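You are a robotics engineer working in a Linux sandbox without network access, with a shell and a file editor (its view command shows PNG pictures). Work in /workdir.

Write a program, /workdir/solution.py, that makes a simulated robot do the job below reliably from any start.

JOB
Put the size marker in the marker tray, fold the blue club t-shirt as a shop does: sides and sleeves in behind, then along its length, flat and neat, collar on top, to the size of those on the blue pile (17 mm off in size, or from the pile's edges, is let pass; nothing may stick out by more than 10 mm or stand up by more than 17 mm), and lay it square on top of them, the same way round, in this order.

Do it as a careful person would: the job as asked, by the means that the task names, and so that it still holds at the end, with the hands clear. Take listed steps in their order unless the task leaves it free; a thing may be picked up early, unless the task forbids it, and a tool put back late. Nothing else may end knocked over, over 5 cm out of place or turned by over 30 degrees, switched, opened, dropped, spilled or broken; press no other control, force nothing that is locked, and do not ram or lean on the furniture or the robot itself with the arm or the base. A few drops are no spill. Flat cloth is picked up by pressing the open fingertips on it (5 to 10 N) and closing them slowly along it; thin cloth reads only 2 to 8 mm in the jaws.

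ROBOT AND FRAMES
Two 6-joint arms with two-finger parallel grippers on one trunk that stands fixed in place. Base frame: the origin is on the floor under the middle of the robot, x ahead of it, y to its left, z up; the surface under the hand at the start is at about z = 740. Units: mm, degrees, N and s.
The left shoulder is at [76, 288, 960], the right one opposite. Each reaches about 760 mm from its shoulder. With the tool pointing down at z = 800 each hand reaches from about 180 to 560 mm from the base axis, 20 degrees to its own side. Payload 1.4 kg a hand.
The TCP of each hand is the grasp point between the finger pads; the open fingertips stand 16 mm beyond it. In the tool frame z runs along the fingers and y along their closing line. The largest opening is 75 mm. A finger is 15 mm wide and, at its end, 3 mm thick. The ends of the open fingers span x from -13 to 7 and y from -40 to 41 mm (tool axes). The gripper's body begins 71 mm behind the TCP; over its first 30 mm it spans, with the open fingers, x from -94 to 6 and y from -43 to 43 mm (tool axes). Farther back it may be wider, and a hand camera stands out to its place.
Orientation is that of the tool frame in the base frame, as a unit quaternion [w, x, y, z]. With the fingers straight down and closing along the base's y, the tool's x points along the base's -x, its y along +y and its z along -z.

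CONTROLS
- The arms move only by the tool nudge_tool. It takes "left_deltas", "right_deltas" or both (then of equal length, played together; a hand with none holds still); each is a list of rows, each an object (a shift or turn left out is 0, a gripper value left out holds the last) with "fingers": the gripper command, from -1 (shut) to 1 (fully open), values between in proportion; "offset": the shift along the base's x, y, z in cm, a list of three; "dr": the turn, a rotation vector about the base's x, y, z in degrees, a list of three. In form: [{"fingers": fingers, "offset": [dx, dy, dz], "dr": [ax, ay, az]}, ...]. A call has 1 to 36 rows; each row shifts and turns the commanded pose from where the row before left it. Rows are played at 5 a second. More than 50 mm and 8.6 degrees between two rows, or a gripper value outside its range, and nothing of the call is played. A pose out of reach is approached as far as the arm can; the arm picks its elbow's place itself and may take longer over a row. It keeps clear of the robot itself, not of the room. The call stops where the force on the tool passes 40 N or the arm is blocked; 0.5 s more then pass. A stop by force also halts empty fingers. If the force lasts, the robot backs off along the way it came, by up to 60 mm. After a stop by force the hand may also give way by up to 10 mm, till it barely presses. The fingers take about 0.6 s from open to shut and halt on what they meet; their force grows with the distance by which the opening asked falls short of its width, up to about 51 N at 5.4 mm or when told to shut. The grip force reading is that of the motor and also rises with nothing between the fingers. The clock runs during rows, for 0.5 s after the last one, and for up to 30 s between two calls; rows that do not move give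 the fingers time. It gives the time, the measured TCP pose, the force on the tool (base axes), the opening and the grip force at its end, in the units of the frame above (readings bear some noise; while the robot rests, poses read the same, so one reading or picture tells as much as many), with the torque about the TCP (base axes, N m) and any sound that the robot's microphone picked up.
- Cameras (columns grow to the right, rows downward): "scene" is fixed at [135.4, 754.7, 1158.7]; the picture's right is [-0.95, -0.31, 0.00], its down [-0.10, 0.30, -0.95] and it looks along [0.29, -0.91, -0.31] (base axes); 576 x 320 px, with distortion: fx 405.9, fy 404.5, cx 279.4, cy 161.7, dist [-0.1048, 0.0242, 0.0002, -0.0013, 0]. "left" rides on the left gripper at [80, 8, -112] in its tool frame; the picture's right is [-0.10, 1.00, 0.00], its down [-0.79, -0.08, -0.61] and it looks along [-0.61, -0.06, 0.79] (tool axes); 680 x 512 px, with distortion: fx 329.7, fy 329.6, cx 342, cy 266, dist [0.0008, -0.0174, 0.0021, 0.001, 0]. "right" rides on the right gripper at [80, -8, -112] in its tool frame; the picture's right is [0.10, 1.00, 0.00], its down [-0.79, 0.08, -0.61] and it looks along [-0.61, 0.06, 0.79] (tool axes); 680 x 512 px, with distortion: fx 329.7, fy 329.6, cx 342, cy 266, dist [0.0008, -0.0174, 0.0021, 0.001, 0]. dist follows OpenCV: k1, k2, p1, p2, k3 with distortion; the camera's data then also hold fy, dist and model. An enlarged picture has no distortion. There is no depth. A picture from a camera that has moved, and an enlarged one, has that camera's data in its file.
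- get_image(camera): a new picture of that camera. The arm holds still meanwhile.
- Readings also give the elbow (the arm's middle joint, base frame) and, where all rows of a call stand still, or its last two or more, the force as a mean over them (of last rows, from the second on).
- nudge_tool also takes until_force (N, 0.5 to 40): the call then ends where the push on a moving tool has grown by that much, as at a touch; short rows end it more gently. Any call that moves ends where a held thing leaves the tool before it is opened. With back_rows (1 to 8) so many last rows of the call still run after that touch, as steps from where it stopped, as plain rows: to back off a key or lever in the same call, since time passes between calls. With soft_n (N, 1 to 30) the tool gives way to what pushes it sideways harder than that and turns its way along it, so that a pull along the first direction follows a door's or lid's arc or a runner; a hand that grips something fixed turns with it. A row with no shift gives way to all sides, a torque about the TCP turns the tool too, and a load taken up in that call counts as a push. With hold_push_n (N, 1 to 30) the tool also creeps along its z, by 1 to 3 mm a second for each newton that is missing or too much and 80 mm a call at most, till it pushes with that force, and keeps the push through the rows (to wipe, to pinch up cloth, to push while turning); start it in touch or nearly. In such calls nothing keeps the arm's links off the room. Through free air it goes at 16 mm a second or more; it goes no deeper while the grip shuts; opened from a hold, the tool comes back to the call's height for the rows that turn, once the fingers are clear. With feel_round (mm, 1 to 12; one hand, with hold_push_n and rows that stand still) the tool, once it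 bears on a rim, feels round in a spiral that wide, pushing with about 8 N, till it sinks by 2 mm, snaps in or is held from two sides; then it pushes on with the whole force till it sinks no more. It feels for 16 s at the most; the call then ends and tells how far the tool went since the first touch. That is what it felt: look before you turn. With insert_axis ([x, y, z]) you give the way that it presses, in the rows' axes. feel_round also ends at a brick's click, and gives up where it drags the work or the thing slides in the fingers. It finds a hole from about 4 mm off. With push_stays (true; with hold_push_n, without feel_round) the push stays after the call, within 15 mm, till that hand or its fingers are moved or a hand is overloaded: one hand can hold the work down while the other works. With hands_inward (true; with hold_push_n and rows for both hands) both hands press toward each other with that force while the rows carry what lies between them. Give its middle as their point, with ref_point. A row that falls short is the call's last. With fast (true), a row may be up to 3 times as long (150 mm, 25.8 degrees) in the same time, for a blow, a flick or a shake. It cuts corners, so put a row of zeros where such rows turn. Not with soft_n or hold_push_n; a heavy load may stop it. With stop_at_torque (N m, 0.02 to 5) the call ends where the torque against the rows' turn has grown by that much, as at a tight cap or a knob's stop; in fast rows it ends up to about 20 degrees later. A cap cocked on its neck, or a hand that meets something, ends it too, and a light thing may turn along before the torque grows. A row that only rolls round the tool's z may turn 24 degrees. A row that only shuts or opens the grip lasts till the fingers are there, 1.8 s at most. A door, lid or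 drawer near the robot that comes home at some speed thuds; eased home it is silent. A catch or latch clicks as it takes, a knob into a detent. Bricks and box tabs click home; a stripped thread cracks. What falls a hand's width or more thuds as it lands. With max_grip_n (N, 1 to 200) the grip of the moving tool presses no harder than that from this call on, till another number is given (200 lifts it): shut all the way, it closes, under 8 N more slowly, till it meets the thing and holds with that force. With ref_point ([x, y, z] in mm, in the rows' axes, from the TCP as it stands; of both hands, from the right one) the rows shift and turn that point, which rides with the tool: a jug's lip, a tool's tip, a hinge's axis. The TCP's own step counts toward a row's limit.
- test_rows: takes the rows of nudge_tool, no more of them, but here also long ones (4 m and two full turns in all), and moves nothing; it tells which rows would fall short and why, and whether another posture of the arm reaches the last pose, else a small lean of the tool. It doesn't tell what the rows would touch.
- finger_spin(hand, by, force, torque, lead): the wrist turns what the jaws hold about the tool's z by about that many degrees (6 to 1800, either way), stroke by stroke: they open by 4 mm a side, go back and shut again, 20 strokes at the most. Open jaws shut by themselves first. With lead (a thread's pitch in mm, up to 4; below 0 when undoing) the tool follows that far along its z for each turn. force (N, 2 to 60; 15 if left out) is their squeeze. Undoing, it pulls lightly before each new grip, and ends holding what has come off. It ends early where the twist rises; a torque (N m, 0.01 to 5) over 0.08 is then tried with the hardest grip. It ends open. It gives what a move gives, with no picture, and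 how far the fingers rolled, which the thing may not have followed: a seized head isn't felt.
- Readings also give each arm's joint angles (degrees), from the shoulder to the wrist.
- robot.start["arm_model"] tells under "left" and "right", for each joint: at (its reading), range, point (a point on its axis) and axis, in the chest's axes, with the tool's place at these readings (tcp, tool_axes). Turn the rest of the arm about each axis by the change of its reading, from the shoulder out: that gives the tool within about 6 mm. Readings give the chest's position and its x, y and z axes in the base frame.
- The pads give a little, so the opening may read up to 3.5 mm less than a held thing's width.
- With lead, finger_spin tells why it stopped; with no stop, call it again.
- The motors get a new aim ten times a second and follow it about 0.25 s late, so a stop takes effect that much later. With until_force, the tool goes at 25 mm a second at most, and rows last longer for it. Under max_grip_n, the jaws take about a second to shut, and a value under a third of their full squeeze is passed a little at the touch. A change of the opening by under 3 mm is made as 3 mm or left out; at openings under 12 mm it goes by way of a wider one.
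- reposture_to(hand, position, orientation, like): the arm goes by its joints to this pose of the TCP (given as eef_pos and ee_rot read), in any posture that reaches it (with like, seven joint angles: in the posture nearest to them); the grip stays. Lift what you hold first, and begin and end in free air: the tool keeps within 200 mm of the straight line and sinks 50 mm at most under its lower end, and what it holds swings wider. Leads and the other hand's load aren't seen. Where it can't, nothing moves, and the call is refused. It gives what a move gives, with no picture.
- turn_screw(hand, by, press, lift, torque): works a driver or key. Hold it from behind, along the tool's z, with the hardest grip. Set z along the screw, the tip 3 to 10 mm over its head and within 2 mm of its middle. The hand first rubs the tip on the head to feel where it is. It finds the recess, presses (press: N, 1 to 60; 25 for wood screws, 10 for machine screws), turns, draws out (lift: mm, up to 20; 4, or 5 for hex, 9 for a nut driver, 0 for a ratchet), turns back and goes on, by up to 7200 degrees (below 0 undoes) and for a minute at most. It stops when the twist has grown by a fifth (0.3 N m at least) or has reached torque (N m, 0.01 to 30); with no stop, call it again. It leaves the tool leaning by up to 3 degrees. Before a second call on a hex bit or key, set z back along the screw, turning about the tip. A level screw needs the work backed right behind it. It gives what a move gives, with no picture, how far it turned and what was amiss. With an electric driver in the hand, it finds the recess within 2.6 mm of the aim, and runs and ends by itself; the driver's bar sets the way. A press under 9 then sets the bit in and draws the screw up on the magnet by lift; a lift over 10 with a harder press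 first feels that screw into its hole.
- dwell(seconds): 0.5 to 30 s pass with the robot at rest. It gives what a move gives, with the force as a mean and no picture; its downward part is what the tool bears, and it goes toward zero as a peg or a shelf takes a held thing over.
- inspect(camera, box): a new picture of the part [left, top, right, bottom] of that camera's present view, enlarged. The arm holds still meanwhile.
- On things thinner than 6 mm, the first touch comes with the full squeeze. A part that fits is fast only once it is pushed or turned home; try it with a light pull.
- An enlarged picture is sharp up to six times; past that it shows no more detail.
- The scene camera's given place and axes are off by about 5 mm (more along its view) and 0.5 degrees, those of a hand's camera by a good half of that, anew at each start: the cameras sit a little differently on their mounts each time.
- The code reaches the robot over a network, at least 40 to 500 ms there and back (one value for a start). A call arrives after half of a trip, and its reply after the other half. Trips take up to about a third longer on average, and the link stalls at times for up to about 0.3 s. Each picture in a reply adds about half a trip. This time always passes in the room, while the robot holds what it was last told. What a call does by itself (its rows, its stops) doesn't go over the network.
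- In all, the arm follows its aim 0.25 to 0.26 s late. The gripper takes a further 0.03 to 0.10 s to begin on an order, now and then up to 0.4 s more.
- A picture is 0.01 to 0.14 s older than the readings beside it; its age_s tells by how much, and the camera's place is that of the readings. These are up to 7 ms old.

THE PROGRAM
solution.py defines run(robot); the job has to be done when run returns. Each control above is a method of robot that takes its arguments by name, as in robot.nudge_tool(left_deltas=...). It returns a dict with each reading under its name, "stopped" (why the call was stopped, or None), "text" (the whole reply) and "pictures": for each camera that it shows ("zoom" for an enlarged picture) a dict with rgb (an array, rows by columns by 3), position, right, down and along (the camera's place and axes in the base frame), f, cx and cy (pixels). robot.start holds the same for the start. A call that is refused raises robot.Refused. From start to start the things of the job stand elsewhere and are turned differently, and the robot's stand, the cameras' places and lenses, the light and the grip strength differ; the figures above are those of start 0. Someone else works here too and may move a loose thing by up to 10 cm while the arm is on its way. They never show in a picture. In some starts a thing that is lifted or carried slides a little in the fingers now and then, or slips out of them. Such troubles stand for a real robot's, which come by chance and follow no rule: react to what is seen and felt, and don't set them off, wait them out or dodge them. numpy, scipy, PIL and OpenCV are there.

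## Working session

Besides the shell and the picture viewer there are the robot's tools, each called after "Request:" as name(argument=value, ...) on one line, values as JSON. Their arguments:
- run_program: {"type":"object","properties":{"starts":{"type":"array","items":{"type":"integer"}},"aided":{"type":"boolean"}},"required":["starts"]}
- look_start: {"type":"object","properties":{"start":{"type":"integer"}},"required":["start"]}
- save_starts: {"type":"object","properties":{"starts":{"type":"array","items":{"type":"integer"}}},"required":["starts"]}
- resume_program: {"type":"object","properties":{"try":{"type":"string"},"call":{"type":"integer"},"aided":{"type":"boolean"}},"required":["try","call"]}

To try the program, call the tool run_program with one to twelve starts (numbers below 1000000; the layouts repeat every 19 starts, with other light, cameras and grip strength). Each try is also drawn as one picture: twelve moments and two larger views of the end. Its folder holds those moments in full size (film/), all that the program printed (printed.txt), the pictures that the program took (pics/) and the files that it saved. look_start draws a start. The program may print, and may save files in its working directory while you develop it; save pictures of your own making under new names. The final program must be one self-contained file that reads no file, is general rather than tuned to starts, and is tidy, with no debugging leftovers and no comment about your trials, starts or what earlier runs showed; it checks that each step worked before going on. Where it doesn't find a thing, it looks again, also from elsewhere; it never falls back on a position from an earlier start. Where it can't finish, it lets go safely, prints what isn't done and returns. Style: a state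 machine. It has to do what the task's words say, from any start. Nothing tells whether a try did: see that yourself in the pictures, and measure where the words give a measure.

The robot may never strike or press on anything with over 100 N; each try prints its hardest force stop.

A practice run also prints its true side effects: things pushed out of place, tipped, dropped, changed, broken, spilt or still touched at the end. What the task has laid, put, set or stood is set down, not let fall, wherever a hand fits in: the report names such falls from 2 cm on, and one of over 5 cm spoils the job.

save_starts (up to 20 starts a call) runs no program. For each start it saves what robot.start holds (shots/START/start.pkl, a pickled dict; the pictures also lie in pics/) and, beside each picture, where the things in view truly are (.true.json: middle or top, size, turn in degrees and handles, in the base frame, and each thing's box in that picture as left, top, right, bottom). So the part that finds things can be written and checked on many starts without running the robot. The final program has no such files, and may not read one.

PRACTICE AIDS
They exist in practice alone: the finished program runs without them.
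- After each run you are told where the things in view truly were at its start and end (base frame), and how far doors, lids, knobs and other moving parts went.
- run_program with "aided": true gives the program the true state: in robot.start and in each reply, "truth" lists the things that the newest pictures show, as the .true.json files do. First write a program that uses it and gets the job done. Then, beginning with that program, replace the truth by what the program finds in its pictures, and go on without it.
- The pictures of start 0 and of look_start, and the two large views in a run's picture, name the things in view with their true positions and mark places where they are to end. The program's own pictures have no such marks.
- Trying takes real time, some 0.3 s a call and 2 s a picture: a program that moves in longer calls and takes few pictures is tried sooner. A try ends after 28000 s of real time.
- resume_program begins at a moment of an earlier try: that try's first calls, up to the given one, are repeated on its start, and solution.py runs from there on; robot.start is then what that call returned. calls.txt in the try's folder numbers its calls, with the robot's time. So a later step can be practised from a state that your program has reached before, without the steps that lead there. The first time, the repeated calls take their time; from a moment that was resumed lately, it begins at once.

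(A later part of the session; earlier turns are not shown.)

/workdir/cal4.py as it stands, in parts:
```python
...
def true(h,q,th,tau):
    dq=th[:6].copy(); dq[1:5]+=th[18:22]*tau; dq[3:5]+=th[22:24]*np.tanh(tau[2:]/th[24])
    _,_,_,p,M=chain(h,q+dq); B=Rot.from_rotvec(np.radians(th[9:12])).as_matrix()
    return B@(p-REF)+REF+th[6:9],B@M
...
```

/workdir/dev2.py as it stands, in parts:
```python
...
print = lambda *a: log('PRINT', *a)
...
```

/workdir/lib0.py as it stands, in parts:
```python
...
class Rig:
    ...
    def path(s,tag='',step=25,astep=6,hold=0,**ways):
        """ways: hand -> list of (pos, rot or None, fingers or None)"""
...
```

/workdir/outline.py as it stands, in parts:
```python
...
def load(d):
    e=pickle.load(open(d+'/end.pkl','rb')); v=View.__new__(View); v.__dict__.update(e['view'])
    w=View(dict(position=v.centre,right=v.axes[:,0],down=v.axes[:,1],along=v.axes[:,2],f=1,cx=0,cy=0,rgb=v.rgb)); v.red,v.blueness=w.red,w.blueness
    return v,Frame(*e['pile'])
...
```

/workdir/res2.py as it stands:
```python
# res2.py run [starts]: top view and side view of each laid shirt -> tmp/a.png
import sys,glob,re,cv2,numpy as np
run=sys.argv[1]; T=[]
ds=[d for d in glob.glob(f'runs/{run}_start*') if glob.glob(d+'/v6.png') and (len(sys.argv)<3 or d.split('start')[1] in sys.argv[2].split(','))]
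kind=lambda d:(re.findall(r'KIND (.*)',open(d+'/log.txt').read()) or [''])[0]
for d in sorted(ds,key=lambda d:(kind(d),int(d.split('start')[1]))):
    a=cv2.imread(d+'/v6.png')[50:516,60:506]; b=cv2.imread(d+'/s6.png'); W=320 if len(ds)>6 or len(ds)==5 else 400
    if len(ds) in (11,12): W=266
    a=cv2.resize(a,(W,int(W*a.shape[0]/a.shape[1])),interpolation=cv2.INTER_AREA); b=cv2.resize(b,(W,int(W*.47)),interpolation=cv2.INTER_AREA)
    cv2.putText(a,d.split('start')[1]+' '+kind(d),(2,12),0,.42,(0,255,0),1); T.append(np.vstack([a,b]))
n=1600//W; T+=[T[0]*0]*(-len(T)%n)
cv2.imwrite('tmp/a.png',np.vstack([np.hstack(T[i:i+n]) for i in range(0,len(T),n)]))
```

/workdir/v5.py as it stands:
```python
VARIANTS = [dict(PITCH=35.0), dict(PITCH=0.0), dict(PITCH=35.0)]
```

```bash
cd /workdir && python3 sm.py 037 | cut -c1-260; python3 res2.py 037; python3 -c "
import json
t=json.load(open('shots/0/pics/000_scene.true.json')) if __import__('os').path.exists('shots/0/pics/000_scene.true.json') else None
print(json.dumps(t)[:3500])"; ls shots/0 shots/0/pics
```

```text
137 PITCH=0.0 side 3.1 3.1 3.1 3.1 strip 89/92/-89/84 t[30 -29 57 -63]  760.0 mid 72>[-15 60] w6.8 -58>[-17 -57] w7.0 x0 
      own [79 74 74 -32 22 56 41 26] neck [98 -7] top 836.0 mid 815.0 corners [90 -94 89 91 -112 79 -118 -80]  home [-1 1]
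      ## PRINT move_marker: what the fingers held has slipped out
      ## 64 [move_marker/carry] t=107.2 rt=5 STOP stopped in row 6 (right hand): the held thing left the tool; the comm
141 PITCH=0.0 side 2.9 3.2 3.1 3.4 strip 92/87/-86/94 t[11 -51 56 -61]  765.0 mid 65>[-18 49] w7.8 -69>[-15 -71] w8.3 x0 
      own [83 53 80 -47 36 51 52 -11] neck [107 -13] top 836.0 mid 816.0 corners [87 104 -102 85 -108 -95 104 -91]  home [-8 228]
      ##  ! right hand out of reach approached as far as the arm can: row 8 (row 8: joint 6 at its end (1 is at the shoulder); short by 4.0 mm and 0.0 deg
145 PITCH=0.0 side 3.8 2.9 2.9 2.6 strip 90/90/-87/88 t[21 -44 55 -66]  762.0 mid 69>[-14 54] w7.0 -63>[-15 -62] w7.0 x0 
      own [75 56 73 -41 22 62 44 33] neck [101 -7] top 839.0 mid 816.0 corners [83 97 -110 87 -110 -88 101 -88]  home [-5 57]
150 PITCH=0.0 side 3.0 3.2 3.0 3.0 strip 88/88/-88/88 t[25 -40 50 -72]  763.0 mid 68>[-15 53] w8.0 -62>[-17 -61] w7.2 x0 
      own [68 27 86 -52 24 56 52 17] neck [97 -25] top 839.0 mid 817.0 corners [93 -103 92 83 -105 84 -111 -84]  home [-2 -3]
134 PITCH=35.0 side 3.0 3.0 3.0 3.3 strip 89/95/-91/84 t[39 -22 64 -63]  763.0 mid 74>[-12 60] w6.6 -57>[-16 -55] w6.9 x1 
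      own [81 62 77 -37 40 46 51 -34] neck [99 -13] top 836.0 mid 814.0 corners [92 -98 81 106 -107 84 -118 -86]  home [-8 27]
135 PITCH=35.0 side 3.0 3.0 3.0 3.0 strip 89/92/-88/83 t[26 -33 53 -62]  761.0 mid 71>[-14 58] w5.7 -58>[-15 -57] w7.0 x0 
      own [78 27 83 -41 38 59 57 -5] neck [114 -15] top 841.0 mid 816.0 corners [105 86 -110 71 -103 -89 108 -95]  home [4 58]
136 PITCH=35.0 side 2.9 2.9 2.8 3.1 strip 88/91/-88/83 t[29 -33 49 -69]  761.0 mid 70>[-15 57] w8.6 -58>[-17 -58] w7.3 x0 
      own [82 46 93 -56 37 56 60 -2] neck [106 -23] top 838.0 mid 817.0 corners [103 78 -104 81 -106 -86 100 -102]  home [2 4]
138 PITCH=35.0 side 4.1 4.1 3.2 2.9 strip 88/91/-92/80 t[30 -26 59 -1]  768.0 mid 71>[-10 57] w7.2 -53>[-22 -52] w6.7 x1 
      own [82 30 78 -3 46 61 40 5] neck [107 -11] top 841.0 mid 818.0 corners [102 -94 92 98 -99 83 -104 -86]  home [10 73]
139 PITCH=35.0 side 3.1 3.1 3.0 3.4 strip 89/88/-89/87 t[24 -37 46 -70]  765.0 mid 68>[-14 55] w7.5 -62>[-18 -62] w7.3 x0
      ##  ! the right forearm leant on something up to 47 N
      ##  ! the right forearm leant on something up to 44 N
      ## PRINT lay_on_pile: carrying was stopped: stopped in row 3 (right hand): the arm was blocked (forearm on something outside); the commanded pose is now 
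      ##  ! the right forearm leant on something up to 48 N
      ##  ! the right forearm leant on something up to 20 N
143 PITCH=35.0 side 3.0 3.0 3.0 3.2 strip 90/90/-88/83 t[20 -33 52 -67]  765.0 mid 69>[-15 54] w6.5 -57>[-17 -58] w6.5 x1 
      own [80 51 63 -16 43 63 64 -4] neck [112 -7] top 841.0 mid 816.0 corners [87 108 -110 74 -108 -90 114 -84]  home [-7 52]
147 PITCH=35.0 side 4.7 5.0 4.7 5.0 strip 88/94/-90/81 t[36 -29 51 -63]  762.0 mid 73>[-13 60] w6.8 -55>[-18 -53] w7.4 x0 
      own [78 47 79 -24 27 68 60 -10] neck [101 -10] top 839.0 mid 816.0 corners [83 108 -111 85 -113 -88 99 -89]  home [-15 141]
159 PITCH=35.0 side 2.9 3.1 2.6 2.6 strip 90/92/-89/77 t[22 -17 54 -64]  763.0 mid 71>[-15 57] w7.5 -52>[-16 -51] w7.5 x1 
      own [85 11 83 -42 30 70 49 0] neck [106 -12] top 839.0 mid 817.0 corners [89 95 -107 82 -111 -79 109 -85]  home [3 6]
{"time_s": 0.0, "things": [{"name": "size marker", "centre": [284.0, -279.0, 812.0], "size": [60.0, 38.0, 20.0], "yaw": -88.0, "tilt": 0, "foot_top_z": [802.0, 822.0], "box": [333, 154, 350, 168]}, {"name": "tray", "top": [555.0, -275.0, 744.0], "size": [112.0, 82.0], "yaw": -90.0}, {"name": "blue club t-shirt", "centre": [505.0, 131.0, 742.0], "corners": [[621.0, -121.0, 743.0], [619.0, 384.0, 743.0], [273.0, 297.0, 742.0], [274.0, -36.0, 742.0]], "top_z": 748.0, "own_corners": [[273.0, 297.0, 742.0], [274.0, -36.0, 742.0], [621.0, -121.0, 743.0], [619.0, 384.0, 743.0]], "lies_open": 1.0, "neck": [708.0, 132.0, 742.0], "box": [48, 188, 326, 324]}, {"name": "folded club t-shirt", "centre": [330.0, -278.0, 792.0], "size": [189.0, 229.0, 21.0], "yaw": -88.0, "tilt": 0, "foot_top_z": [782.0, 802.0], "box": [281, 153, 366, 183]}, {"name": "folded club t-shirt", "centre": [337.0, -271.0, 771.0], "size": [189.0, 229.0, 21.0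], "yaw": -87.0, "tilt": 0, "foot_top_z": [758.0, 783.0], "box": [280, 174, 366, 191]}, {"name": "folded club t-shirt", "centre": [331.0, -279.0, 750.0], "size": [189.0, 229.0, 21.0], "yaw": -90.0, "tilt": 0, "foot_top_z": [738.0, 762.0], "box": [282, 174, 367, 198]}, {"name": "marker tray", "centre": [555.0, -275.0, 748.0], "size": [120.0, 90.0, 16.0], "yaw": -90.0, "tilt": 0, "foot_top_z": [740.0, 756.0], "box": [225, 162, 268, 183]}]}
shots/0:
pics
start.pkl

shots/0/pics:
000_left.json
000_left.png
000_left.true.json
000_right.json
000_right.png
000_right.true.json
000_scene.json
000_scene.png
000_scene.true.json
```

View /workdir/tmp/a.png

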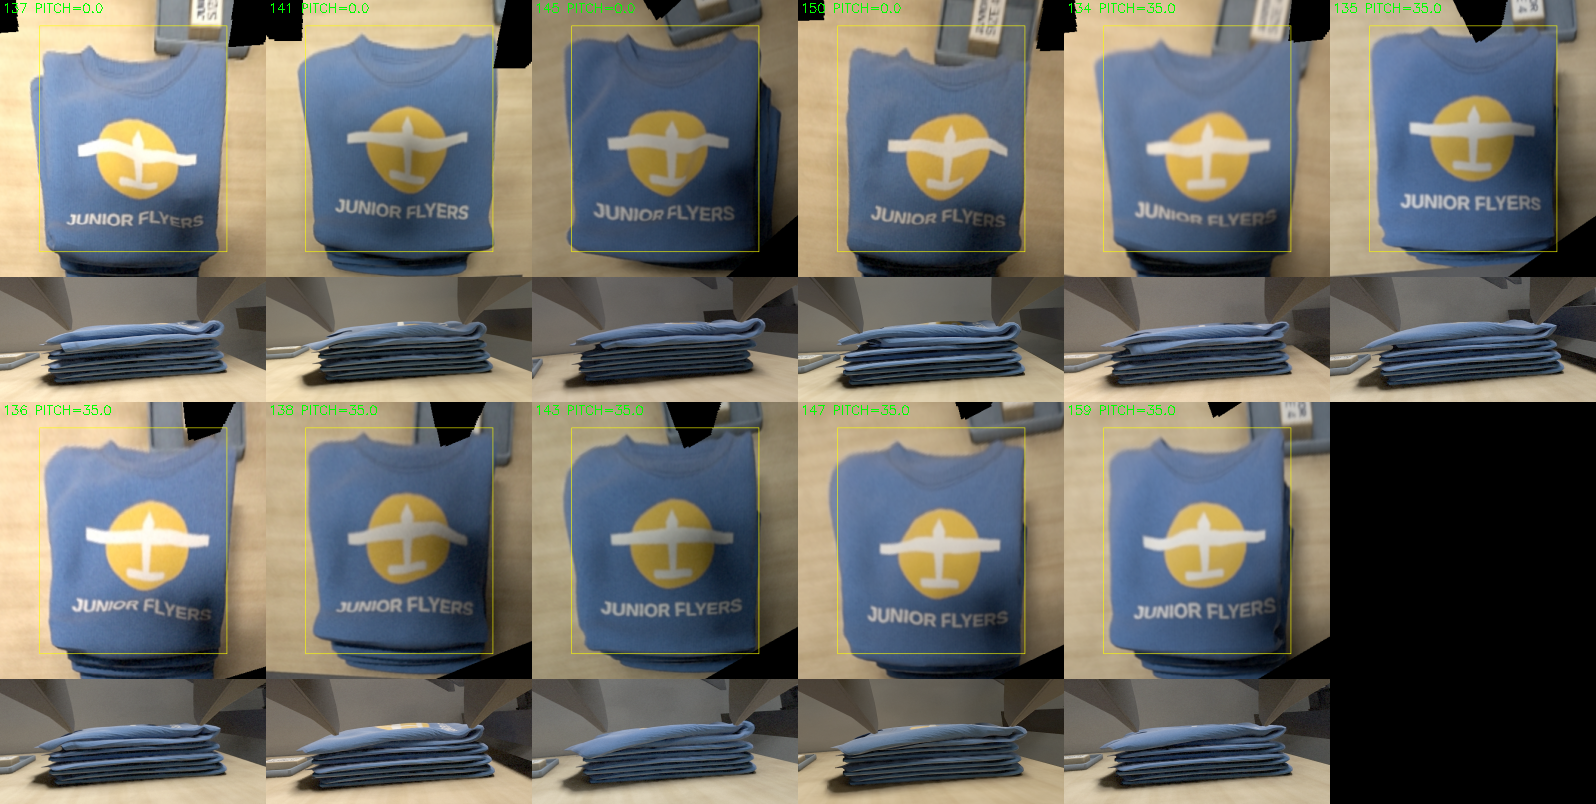

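```bash
cd /workdir && python3 sm.py 036 | grep -v '##' | cut -c1-200; python3 - <<'E'
import cv2,numpy as np
T=[cv2.resize(cv2.imread(f'runs/037_start{n}/s6.png'),(800,376),interpolation=cv2.INTER_AREA) for n in (137,150,135,143,138,136)]
cv2.imwrite('tmp/a.png',np.vstack([np.hstack(T[i:i+2]) for i in (0,2,4)]))
E
```

```text
127 IN=a ROLL=20 side 3.7 3.1 3.1 5.1 strip 89/88/-90/76 t[33 -13 59 -68]  763.0 mid 67>[-12 52] w7.8 -49>[-16 -47] w7.1 x2 
      own [80 55 63 -22 31 63 43 -44] neck [97 -23] top 842.0 mid 818.0 corners [82 90 -106 72 -116 -83 90 -103]  home [0 3]
130 IN=a ROLL=20 side 3.2 2.9 2.9 2.9 strip 88/93/-90/73 t[31 -13 49 -64]  762.0 mid 73>[-14 60] w7.6 -47>[-17 -46] w7.6 x1 
      own [77 42 76 -41 36 67 64 -11] neck [106 -12] top 845.0 mid 817.0 corners [105 -92 77 107 -110 75 -109 -82]  home [1 3]
132 IN=a ROLL=20 side 4.2 2.6 2.9 3.0 strip 89/90/-90/80 t[28 -18 53 -69]  762.0 mid 69>[-11 55] w6.2 -54>[-17 -53] w6.9 x1 
      own [75 45 77 -27 41 52 66 -12] neck [101 -3] top 838.0 mid 816.0 corners [98 -91 77 109 -109 76 -109 -85]  home [-2 -4]
123 IN=a ROLL=32 side 4.3 5.0 3.2 3.2 strip 90/91/-89/73 t[24 -8 64 -63]  763.0 mid 70>[-13 55] w6.8 -47>[-16 -47] w6.8 x1 
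      own [59 16 50 -12 42 51 47 1] neck [105 -20] top 841.0 mid 819.0 corners [101 -99 103 67 -111 76 -114 -84]  home [-1 -1]
124 IN=a ROLL=32 side 2.9 5.5 3.1 3.1 strip 86/87/-91/80 t[32 -18 48 -77]  762.0 mid 67>[-14 55] w6.7 -54>[-21 -54] w6.3 x1 
      own [70 12 72 -41 25 65 48 -4] neck [103 -14] top 838.0 mid 816.0 corners [93 85 -106 81 -112 -84 98 -94]  home [-9 2]
140 IN=a ROLL=32 side 4.0 5.4 2.9 3.2 strip 88/97/-91/74 t[34 -33 58 -61]  766.0 mid 77>[-17 66] w7.6 -47>[-23 -48] w7.7 x0 
      own [74 41 71 -19 26 59 45 29] neck [97 -10] top 840.0 mid 817.0 corners [86 87 -115 77 -115 -86 105 -78]  home [1 6]
122 IN=b ROLL=20 NEARES=50.0 side 2.9 3.2 2.9 3.2 strip 89/85/-87/82 t[28 -37 41 -7]  763.0 mid 56>[-14 40] w7.2 -50>[-16 -48] w6.8 x0 
      own [79 30 72 -35 27 42 48 -15] neck [93 -25] top 842.0 mid 816.0 corners [75 91 -109 73 -123 -85 84 -105]  home [-8 2]
126 IN=b ROLL=20 NEARES=50.0 side 2.7 3.1 3.1 4.3 strip 87/91/-91/69 t[32 7 37 43]  765.0 mid 63>[-15 48] w7.0 -37>[-19 -34] w5.1 x1 
      own [78 32 80 -11 42 29 33 35] neck [97 -24] top 842.0 mid 817.0 corners [87 84 -109 74 -110 -82 95 -102]  home [4 4]
128 IN=b ROLL=20 NEARES=50.0 side 4.7 4.9 2.9 3.0 strip 90/89/-88/76 t[22 -11 54 -63]  765.0 mid 59>[-17 46] w7.8 -44>[-15 -42] w6.8 x1 
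      own [71 31 74 -10 20 72 43 -3] neck [97 -19] top 840.0 mid 817.0 corners [82 89 -113 76 -116 -79 97 -88]  home [-10 0]
125 IN=b ROLL=32 NEARES=50.0 side 3.0 3.4 3.0 3.4 strip 91/90/-88/76 t[16 -28 55 -62]  764.0 mid 59>[-14 43] w7.4 -44>[-16 -42] w6.6 x0 
      own [117 32 124 23 125 82 132 20] neck [161 -15] top 829.0 mid 766.0 corners [278 -32 256 124 101 82 121 -67]  home [-2 -4]
129 IN=b ROLL=32 NEARES=50.0 side 3.2 3.2 3.2 3.2 strip 89/91/-90/74 t[30 -31 55 -63]  763.0 mid 61>[-15 48] w7.6 -41>[-18 -41] w7.4 x0 
      own [69 34 43 3 38 55 51 -2] neck [105 -29] top 841.0 mid 818.0 corners [99 -106 90 85 -113 70 -124 -91]  home [0 1]
131 IN=b ROLL=32 NEARES=50.0 side 3.5 3.0 3.0 3.0 strip 90/90/-88/81 t[30 -21 49 -67]  763.0 mid 60>[-17 46] w7.2 -49>[-17 -46] w7.2 x1 
      own [89 72 121 -65 138 35 115 40] neck [181 -59] top 844.0 mid 782.0 corners [244 9 146 131 62 52 141 -98]  home [-2 -3]
```

View /workdir/tmp/a.png

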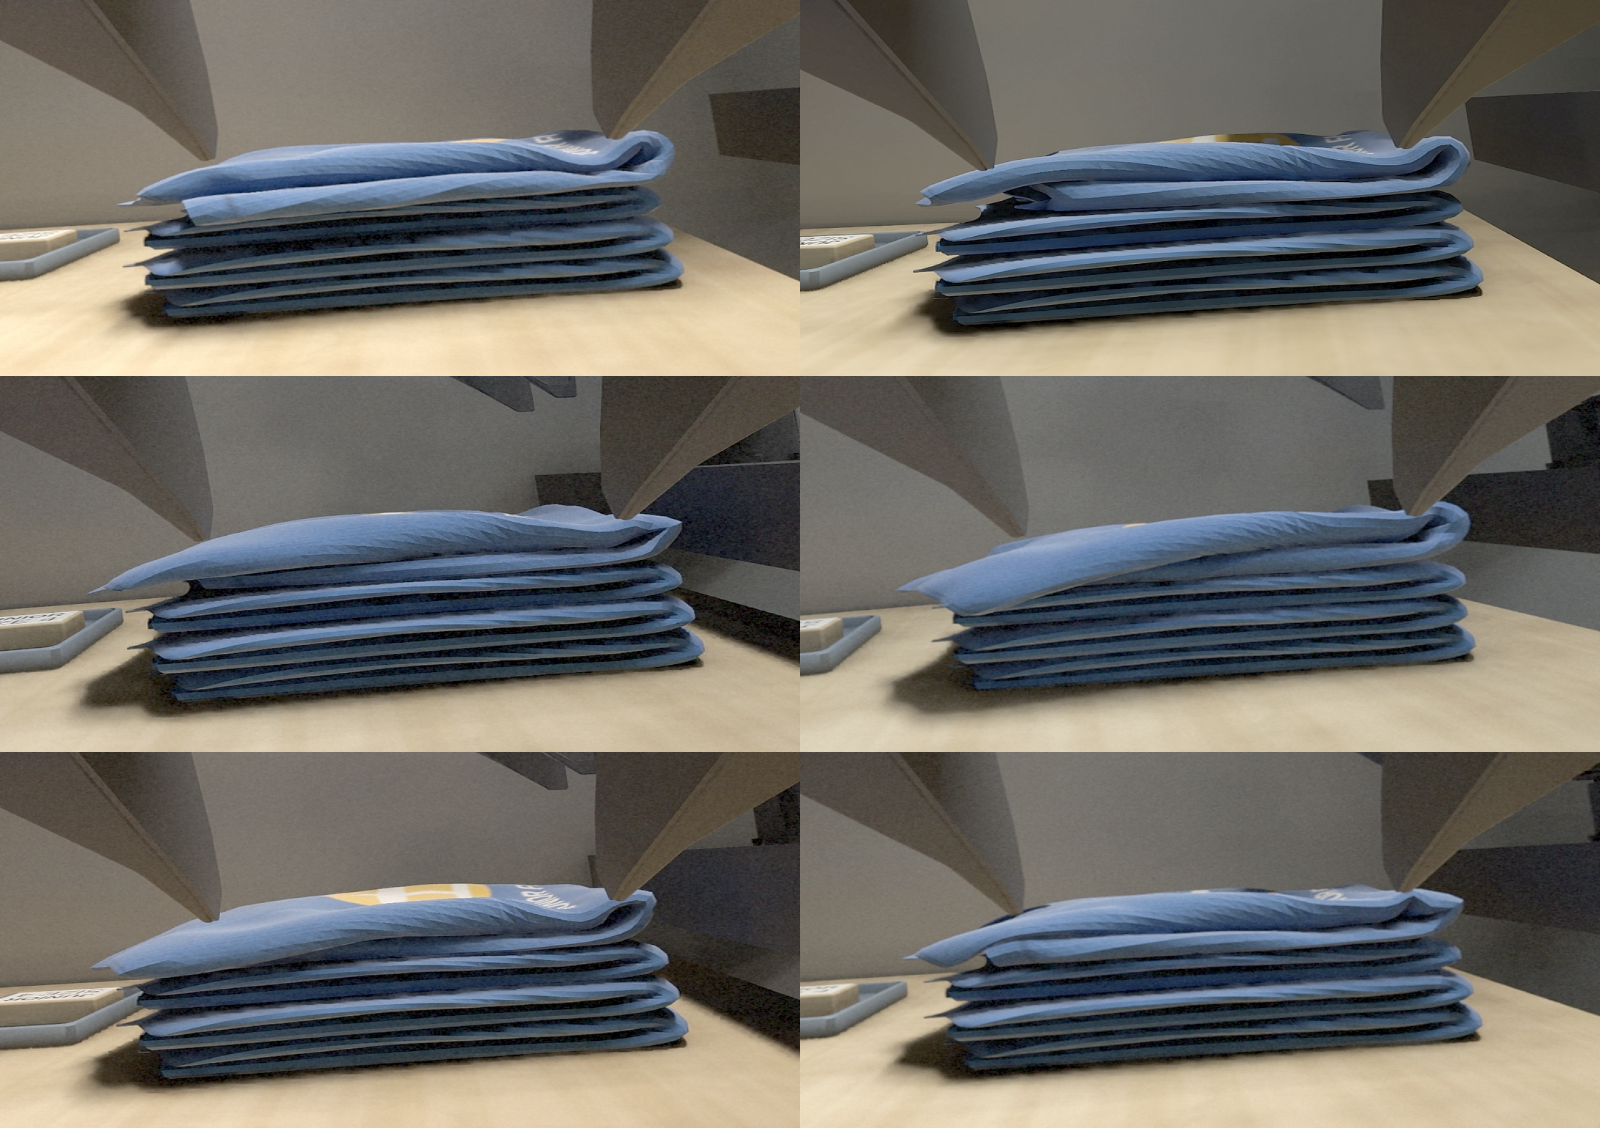

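```bash
cd /workdir && ls runs/037_start137 | head -30; cat runs/037_start137/printed.txt | head; sed -n 1,200p runs/037_start137/log.txt | grep -n -i -E "marker|PRINT" | cut -c1-220 | head -30; awk 'length>120{print FILENAME": "FNR": "length}' m1_base.py m2_vision.py m3_rig.py m4_job.py; python3 -m pyflakes main.py 2>&1 | head; python3 -m pycodestyle --version; cat dry.py; cat dry_patch.py; cat v5.py
```

```text
calls.txt
end.pkl
film
film.png
log.txt
pics
printed.txt
s6.png
solution.py
v1.png
v2.png
v3.png
v4.png
v6.png
27:55 [move_marker/look_down/look_from] t=92.5 rt=2  | r [337, -298, 953] F[0, 0, 1] w74.9
28:SEEK size marker [ 332.9 -298.4    2.   802. ] [-0.3  0.2 -0.8] wall 258
29:58 [move_marker/look_from] t=98.4 rt=3  | r [332, -298, 864] F[-1, -1, 1] w64.0
30:61 [move_marker/lower] t=101.0 rt=1  | r [331, -298, 835] F[0, 1, 1] w64.0
31:62 [move_marker/lower] t=102.2 rt=1  | r [338, -297, 807] F[-1, 1, 3] w64.0
33:63 [move_marker/set_fingers] t=104.2 rt=4  | r [338, -298, 806] F[1, 1, 2] w37.4
34:64 [move_marker/carry] t=107.2 rt=5 STOP stopped in row 6 (right hand): the held thing left the tool; the comma | r [392, -314, 829] F[0, 0, 0] w0.0
35:PRINT move_marker: what the fingers held has slipped out
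39:68 [move_marker/look_down/look_from] t=116.2 rt=4  | r [332, -296, 954] F[2, 1, 1] w74.9
40:SEEK size marker [ 344.2 -305.1   10.   802. ] [ 0.  -0.5  0.2] wall 251
41:71 [move_marker/look_from] t=122.1 rt=4  | r [344, -304, 864] F[1, 0, 0] w64.0
42:74 [move_marker/lower] t=124.5 rt=1  | r [342, -305, 835] F[0, -1, 1] w64.0
43:75 [move_marker/lower] t=125.7 rt=1  | r [348, -304, 807] F[0, 0, 2] w64.0
45:76 [move_marker/set_fingers] t=127.7 rt=4  | r [347, -304, 806] F[1, 1, 1] w37.4
46:77 [move_marker/carry] t=132.7 rt=13  | r [623, -373, 780] F[-4, 1, 0] w37.4
48:79 [move_marker/carry] t=133.6 rt=2  | r [611, -375, 769] F[-1, 0, 1] w37.4
49:80 [move_marker/carry] t=134.6 rt=2  | r [607, -373, 753] F[1, 1, 9] w37.4
50:81 [move_marker/release/set_fingers] t=135.8 rt=2  | r [609, -373, 752] F[-1, 1, 1] w56.4
51:82 [move_marker] t=137.3 rt=2  | r [617, -375, 824] F[0, 0, -2] w56.4
52:83 [check_marker/look_down/look_from] t=139.7 rt=3  | r [521, -358, 932] F[4, -1, 0] w74.9
137:PRINT Done.
m2_vision.py: 68: 124
m2_vision.py: 157: 122
m3_rig.py: 131: 123
m3_rig.py: 212: 121
m4_job.py: 135: 123
m4_job.py: 183: 123
m4_job.py: 199: 122
m4_job.py: 264: 122
m4_job.py: 276: 128
m4_job.py: 340: 122
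m4_job.py: 345: 121
m4_job.py: 383: 121
m4_job.py: 397: 123
python3.13: No module named pyflakes
# kinematic dry run of main.py on the 19 layouts with the finders replaced by truth: typos and clearances per state
import sys, os, pickle, json, time, numpy as np
exec(open('/workdir/main.py').read())
np.set_printoptions(precision=0, suppress=True, linewidth=200)
TRAYS=[(555,-275),(555,-275),(505,-275),(555,-325),(605,-375),(505,-275),(505,-275),(555,-325),(555,-525),(555,-325),(555,-325),(555,-325),(555,-325),(505,-325),(605,-375),(555,-325),(555,-275),(555,-325),(555,-325)]
def shirt_truth(sh):
    c=np.array(sh['own_corners'])[:,:2]; v=(c[0]-c[1])+(c[3]-c[2]); return Frame(*c.mean(0),bearing(v)-90).moved(226-173.5)
class Fake:
    class Refused(Exception): pass
    def __init__(s, i):
        s.start = pickle.load(open(f'/workdir/shots/{i}/start.pkl', 'rb')); s.st = {k: v for k, v in s.start.items() if k != 'pictures'}; s.st['text'] = ''; s.st['stopped'] = None
        T = [o for c in ['scene', 'left', 'right'] for o in json.load(open(f'/workdir/shots/{i}/pics/000_{c}.true.json'))['things']]
        fr = lambda n: (lambda o: Frame(*o['centre'][:2], o['yaw']+90))(max([o for o in T if o['name']==n], key=lambda o: o['centre'][2]))
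        s.pile, s.marker, s.tray = fr('folded club t-shirt'), fr('size marker'), Frame(*TRAYS[i], 0); s.shirt = shirt_truth([o for o in T if o['name']=='blue club t-shirt'][0])
        x, y = TRAYS[i]; s.table = Table(x-380, x+320, y-175, y+775); s.worst = {}; s.rows = 0; s.calls = 0; s.probe = Rig(s); s.probe.table = s.table; s.probe.state = s.st
    def nudge_tool(s, **kw):
        hs = [h for h in HANDS if h+'_deltas' in kw]; n = len(kw[hs[0]+'_deltas']); assert 1 <= n <= 36 and all(len(kw[h+'_deltas']) == n for h in hs); s.rows += n; s.calls += 1
        for k in range(n):
            for h in hs:
                r = kw[h+'_deltas'][k]; assert np.linalg.norm(r.get('offset', [0])) <= 5 and np.linalg.norm(r.get('dr', [0])) <= 8.6
                s.st[h+'_eef_pos'] = np.add(s.st[h+'_eef_pos'], 10*np.array(r.get('offset', [0, 0, 0])))
                w, x, y, z = s.st[h+'_ee_rot']; q = (Rotation.from_rotvec(np.radians(r.get('dr', [0, 0, 0])))*Rotation.from_quat([x, y, z, w])).as_quat(); s.st[h+'_ee_rot'] = [q[3], *q[:3]]
                if 'fingers' in r: s.st[h+'_gripper_width'] = max(38 if s.tag == 'move_marker' else 6, (r['fingers']+1)*37.5)
            P = s.probe.poses(); B = {h: s.probe.arms[h].balls(P[h]) for h in HANDS}; A = np.vstack([b[7:] for b in B.values()]); x, y, z, r = A.T
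            m = np.array([s.probe.arms[h].joints(s.probe.reading(h))[1].min() for h in HANDS]+[gap_between(*B.values()), gap_to_corner(np.c_[x, abs(y), z]-STAND, r), (y-r).min()-s.table.right, gap_to_corner(np.c_[s.table.near+150-x, s.table.left-y], r)])
            s.worst[s.tag] = np.minimum(s.worst.get(s.tag, 999), m)
        return dict(s.st)
    def dwell(s, **kw): return dict(s.st)
    def get_image(s, camera): return {'pictures': {camera: s.start['pictures'][camera]}}
def tagged(name):
    f = getattr(Job, name)
    def g(self): self.robot.tag = name; r = f(self); F.pile = self.pile or F.pile; return r
    g.__name__ = name; setattr(Job, name, g)
for n in os.environ.get('STATES', 'survey find_pile_and_tray move_marker check_marker turn_shirt fold_side check_sides turn_strip make_room lay_on_pile withdraw check_laid return_pile check_pile').split():
    if hasattr(Job, n): tagged(n)
match_shirt = lambda v: (F.shirt, 1); sight = lambda v, f: 1; Rig.calibrate = lambda s, x, f: (f, [1]); find_table = lambda v, m: F.table
overhang = lambda v, p: 0; find_laid = find_pile = lambda v, a, pile=0: F.pile; find_tray = lambda v, a: F.tray
find_marker = lambda v, a, z, reach=0: (F.tray if F.tag == 'check_marker' else F.marker)
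fit_edges = lambda e, shape, sh, *a, **k: (Shirt(sh.frame, np.array(sh.folds, float).reshape(-1, 2)), np.zeros(500))
if os.path.exists('/workdir/dry_patch.py'): exec(open('/workdir/dry_patch.py').read())
for i in (map(int, sys.argv[1].split(',')) if len(sys.argv) > 1 else range(19)):
    F = Fake(i); t = time.time(); p0 = F.pile; J = Job(F); J.run()
    print('==', i, 'calls', F.calls, 'rows', F.rows, 'cpu', round(time.time()-t), 'room', J.visits[J.make_room], getattr(J, 'note', ''), *[f'{k}{v}' for k, v in F.worst.items() if (v < [1, 1, 6, 10, 5, 0]).any()], flush=True)
_n = Fake.nudge_tool
def nudge(s, **kw):
    hs = [h for h in HANDS if h+'_deltas' in kw]; n = len(kw[hs[0]+'_deltas'])
    for k in range(n):
        r = _n(s, **{h+'_deltas': kw[h+'_deltas'][k:k+1] for h in hs})
        for h in hs:
            a = s.probe.arms[h]; q = a.joints(s.probe.reading(h))[0]; B = a.balls(s.probe.pose(h))
            g = (B[:16,1]-B[:16,3]).min()-s.table.right
            LOW[s.tag] = np.minimum(LOW.get(s.tag, 999), [q[1], g])
    return r
LOW = {}; Fake.nudge_tool = nudge
_run = Job.run
def _r(J):
    LOW.clear(); _run(J); J.note = ' '.join(f'{k[:9]}{v}' for k, v in LOW.items() if v[0] < -30 or v[1] < 45)
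Job.run = _r
VARIANTS = [dict(PITCH=35.0), dict(PITCH=0.0), dict(PITCH=35.0)]
python3.13: No module named pycodestyle
```

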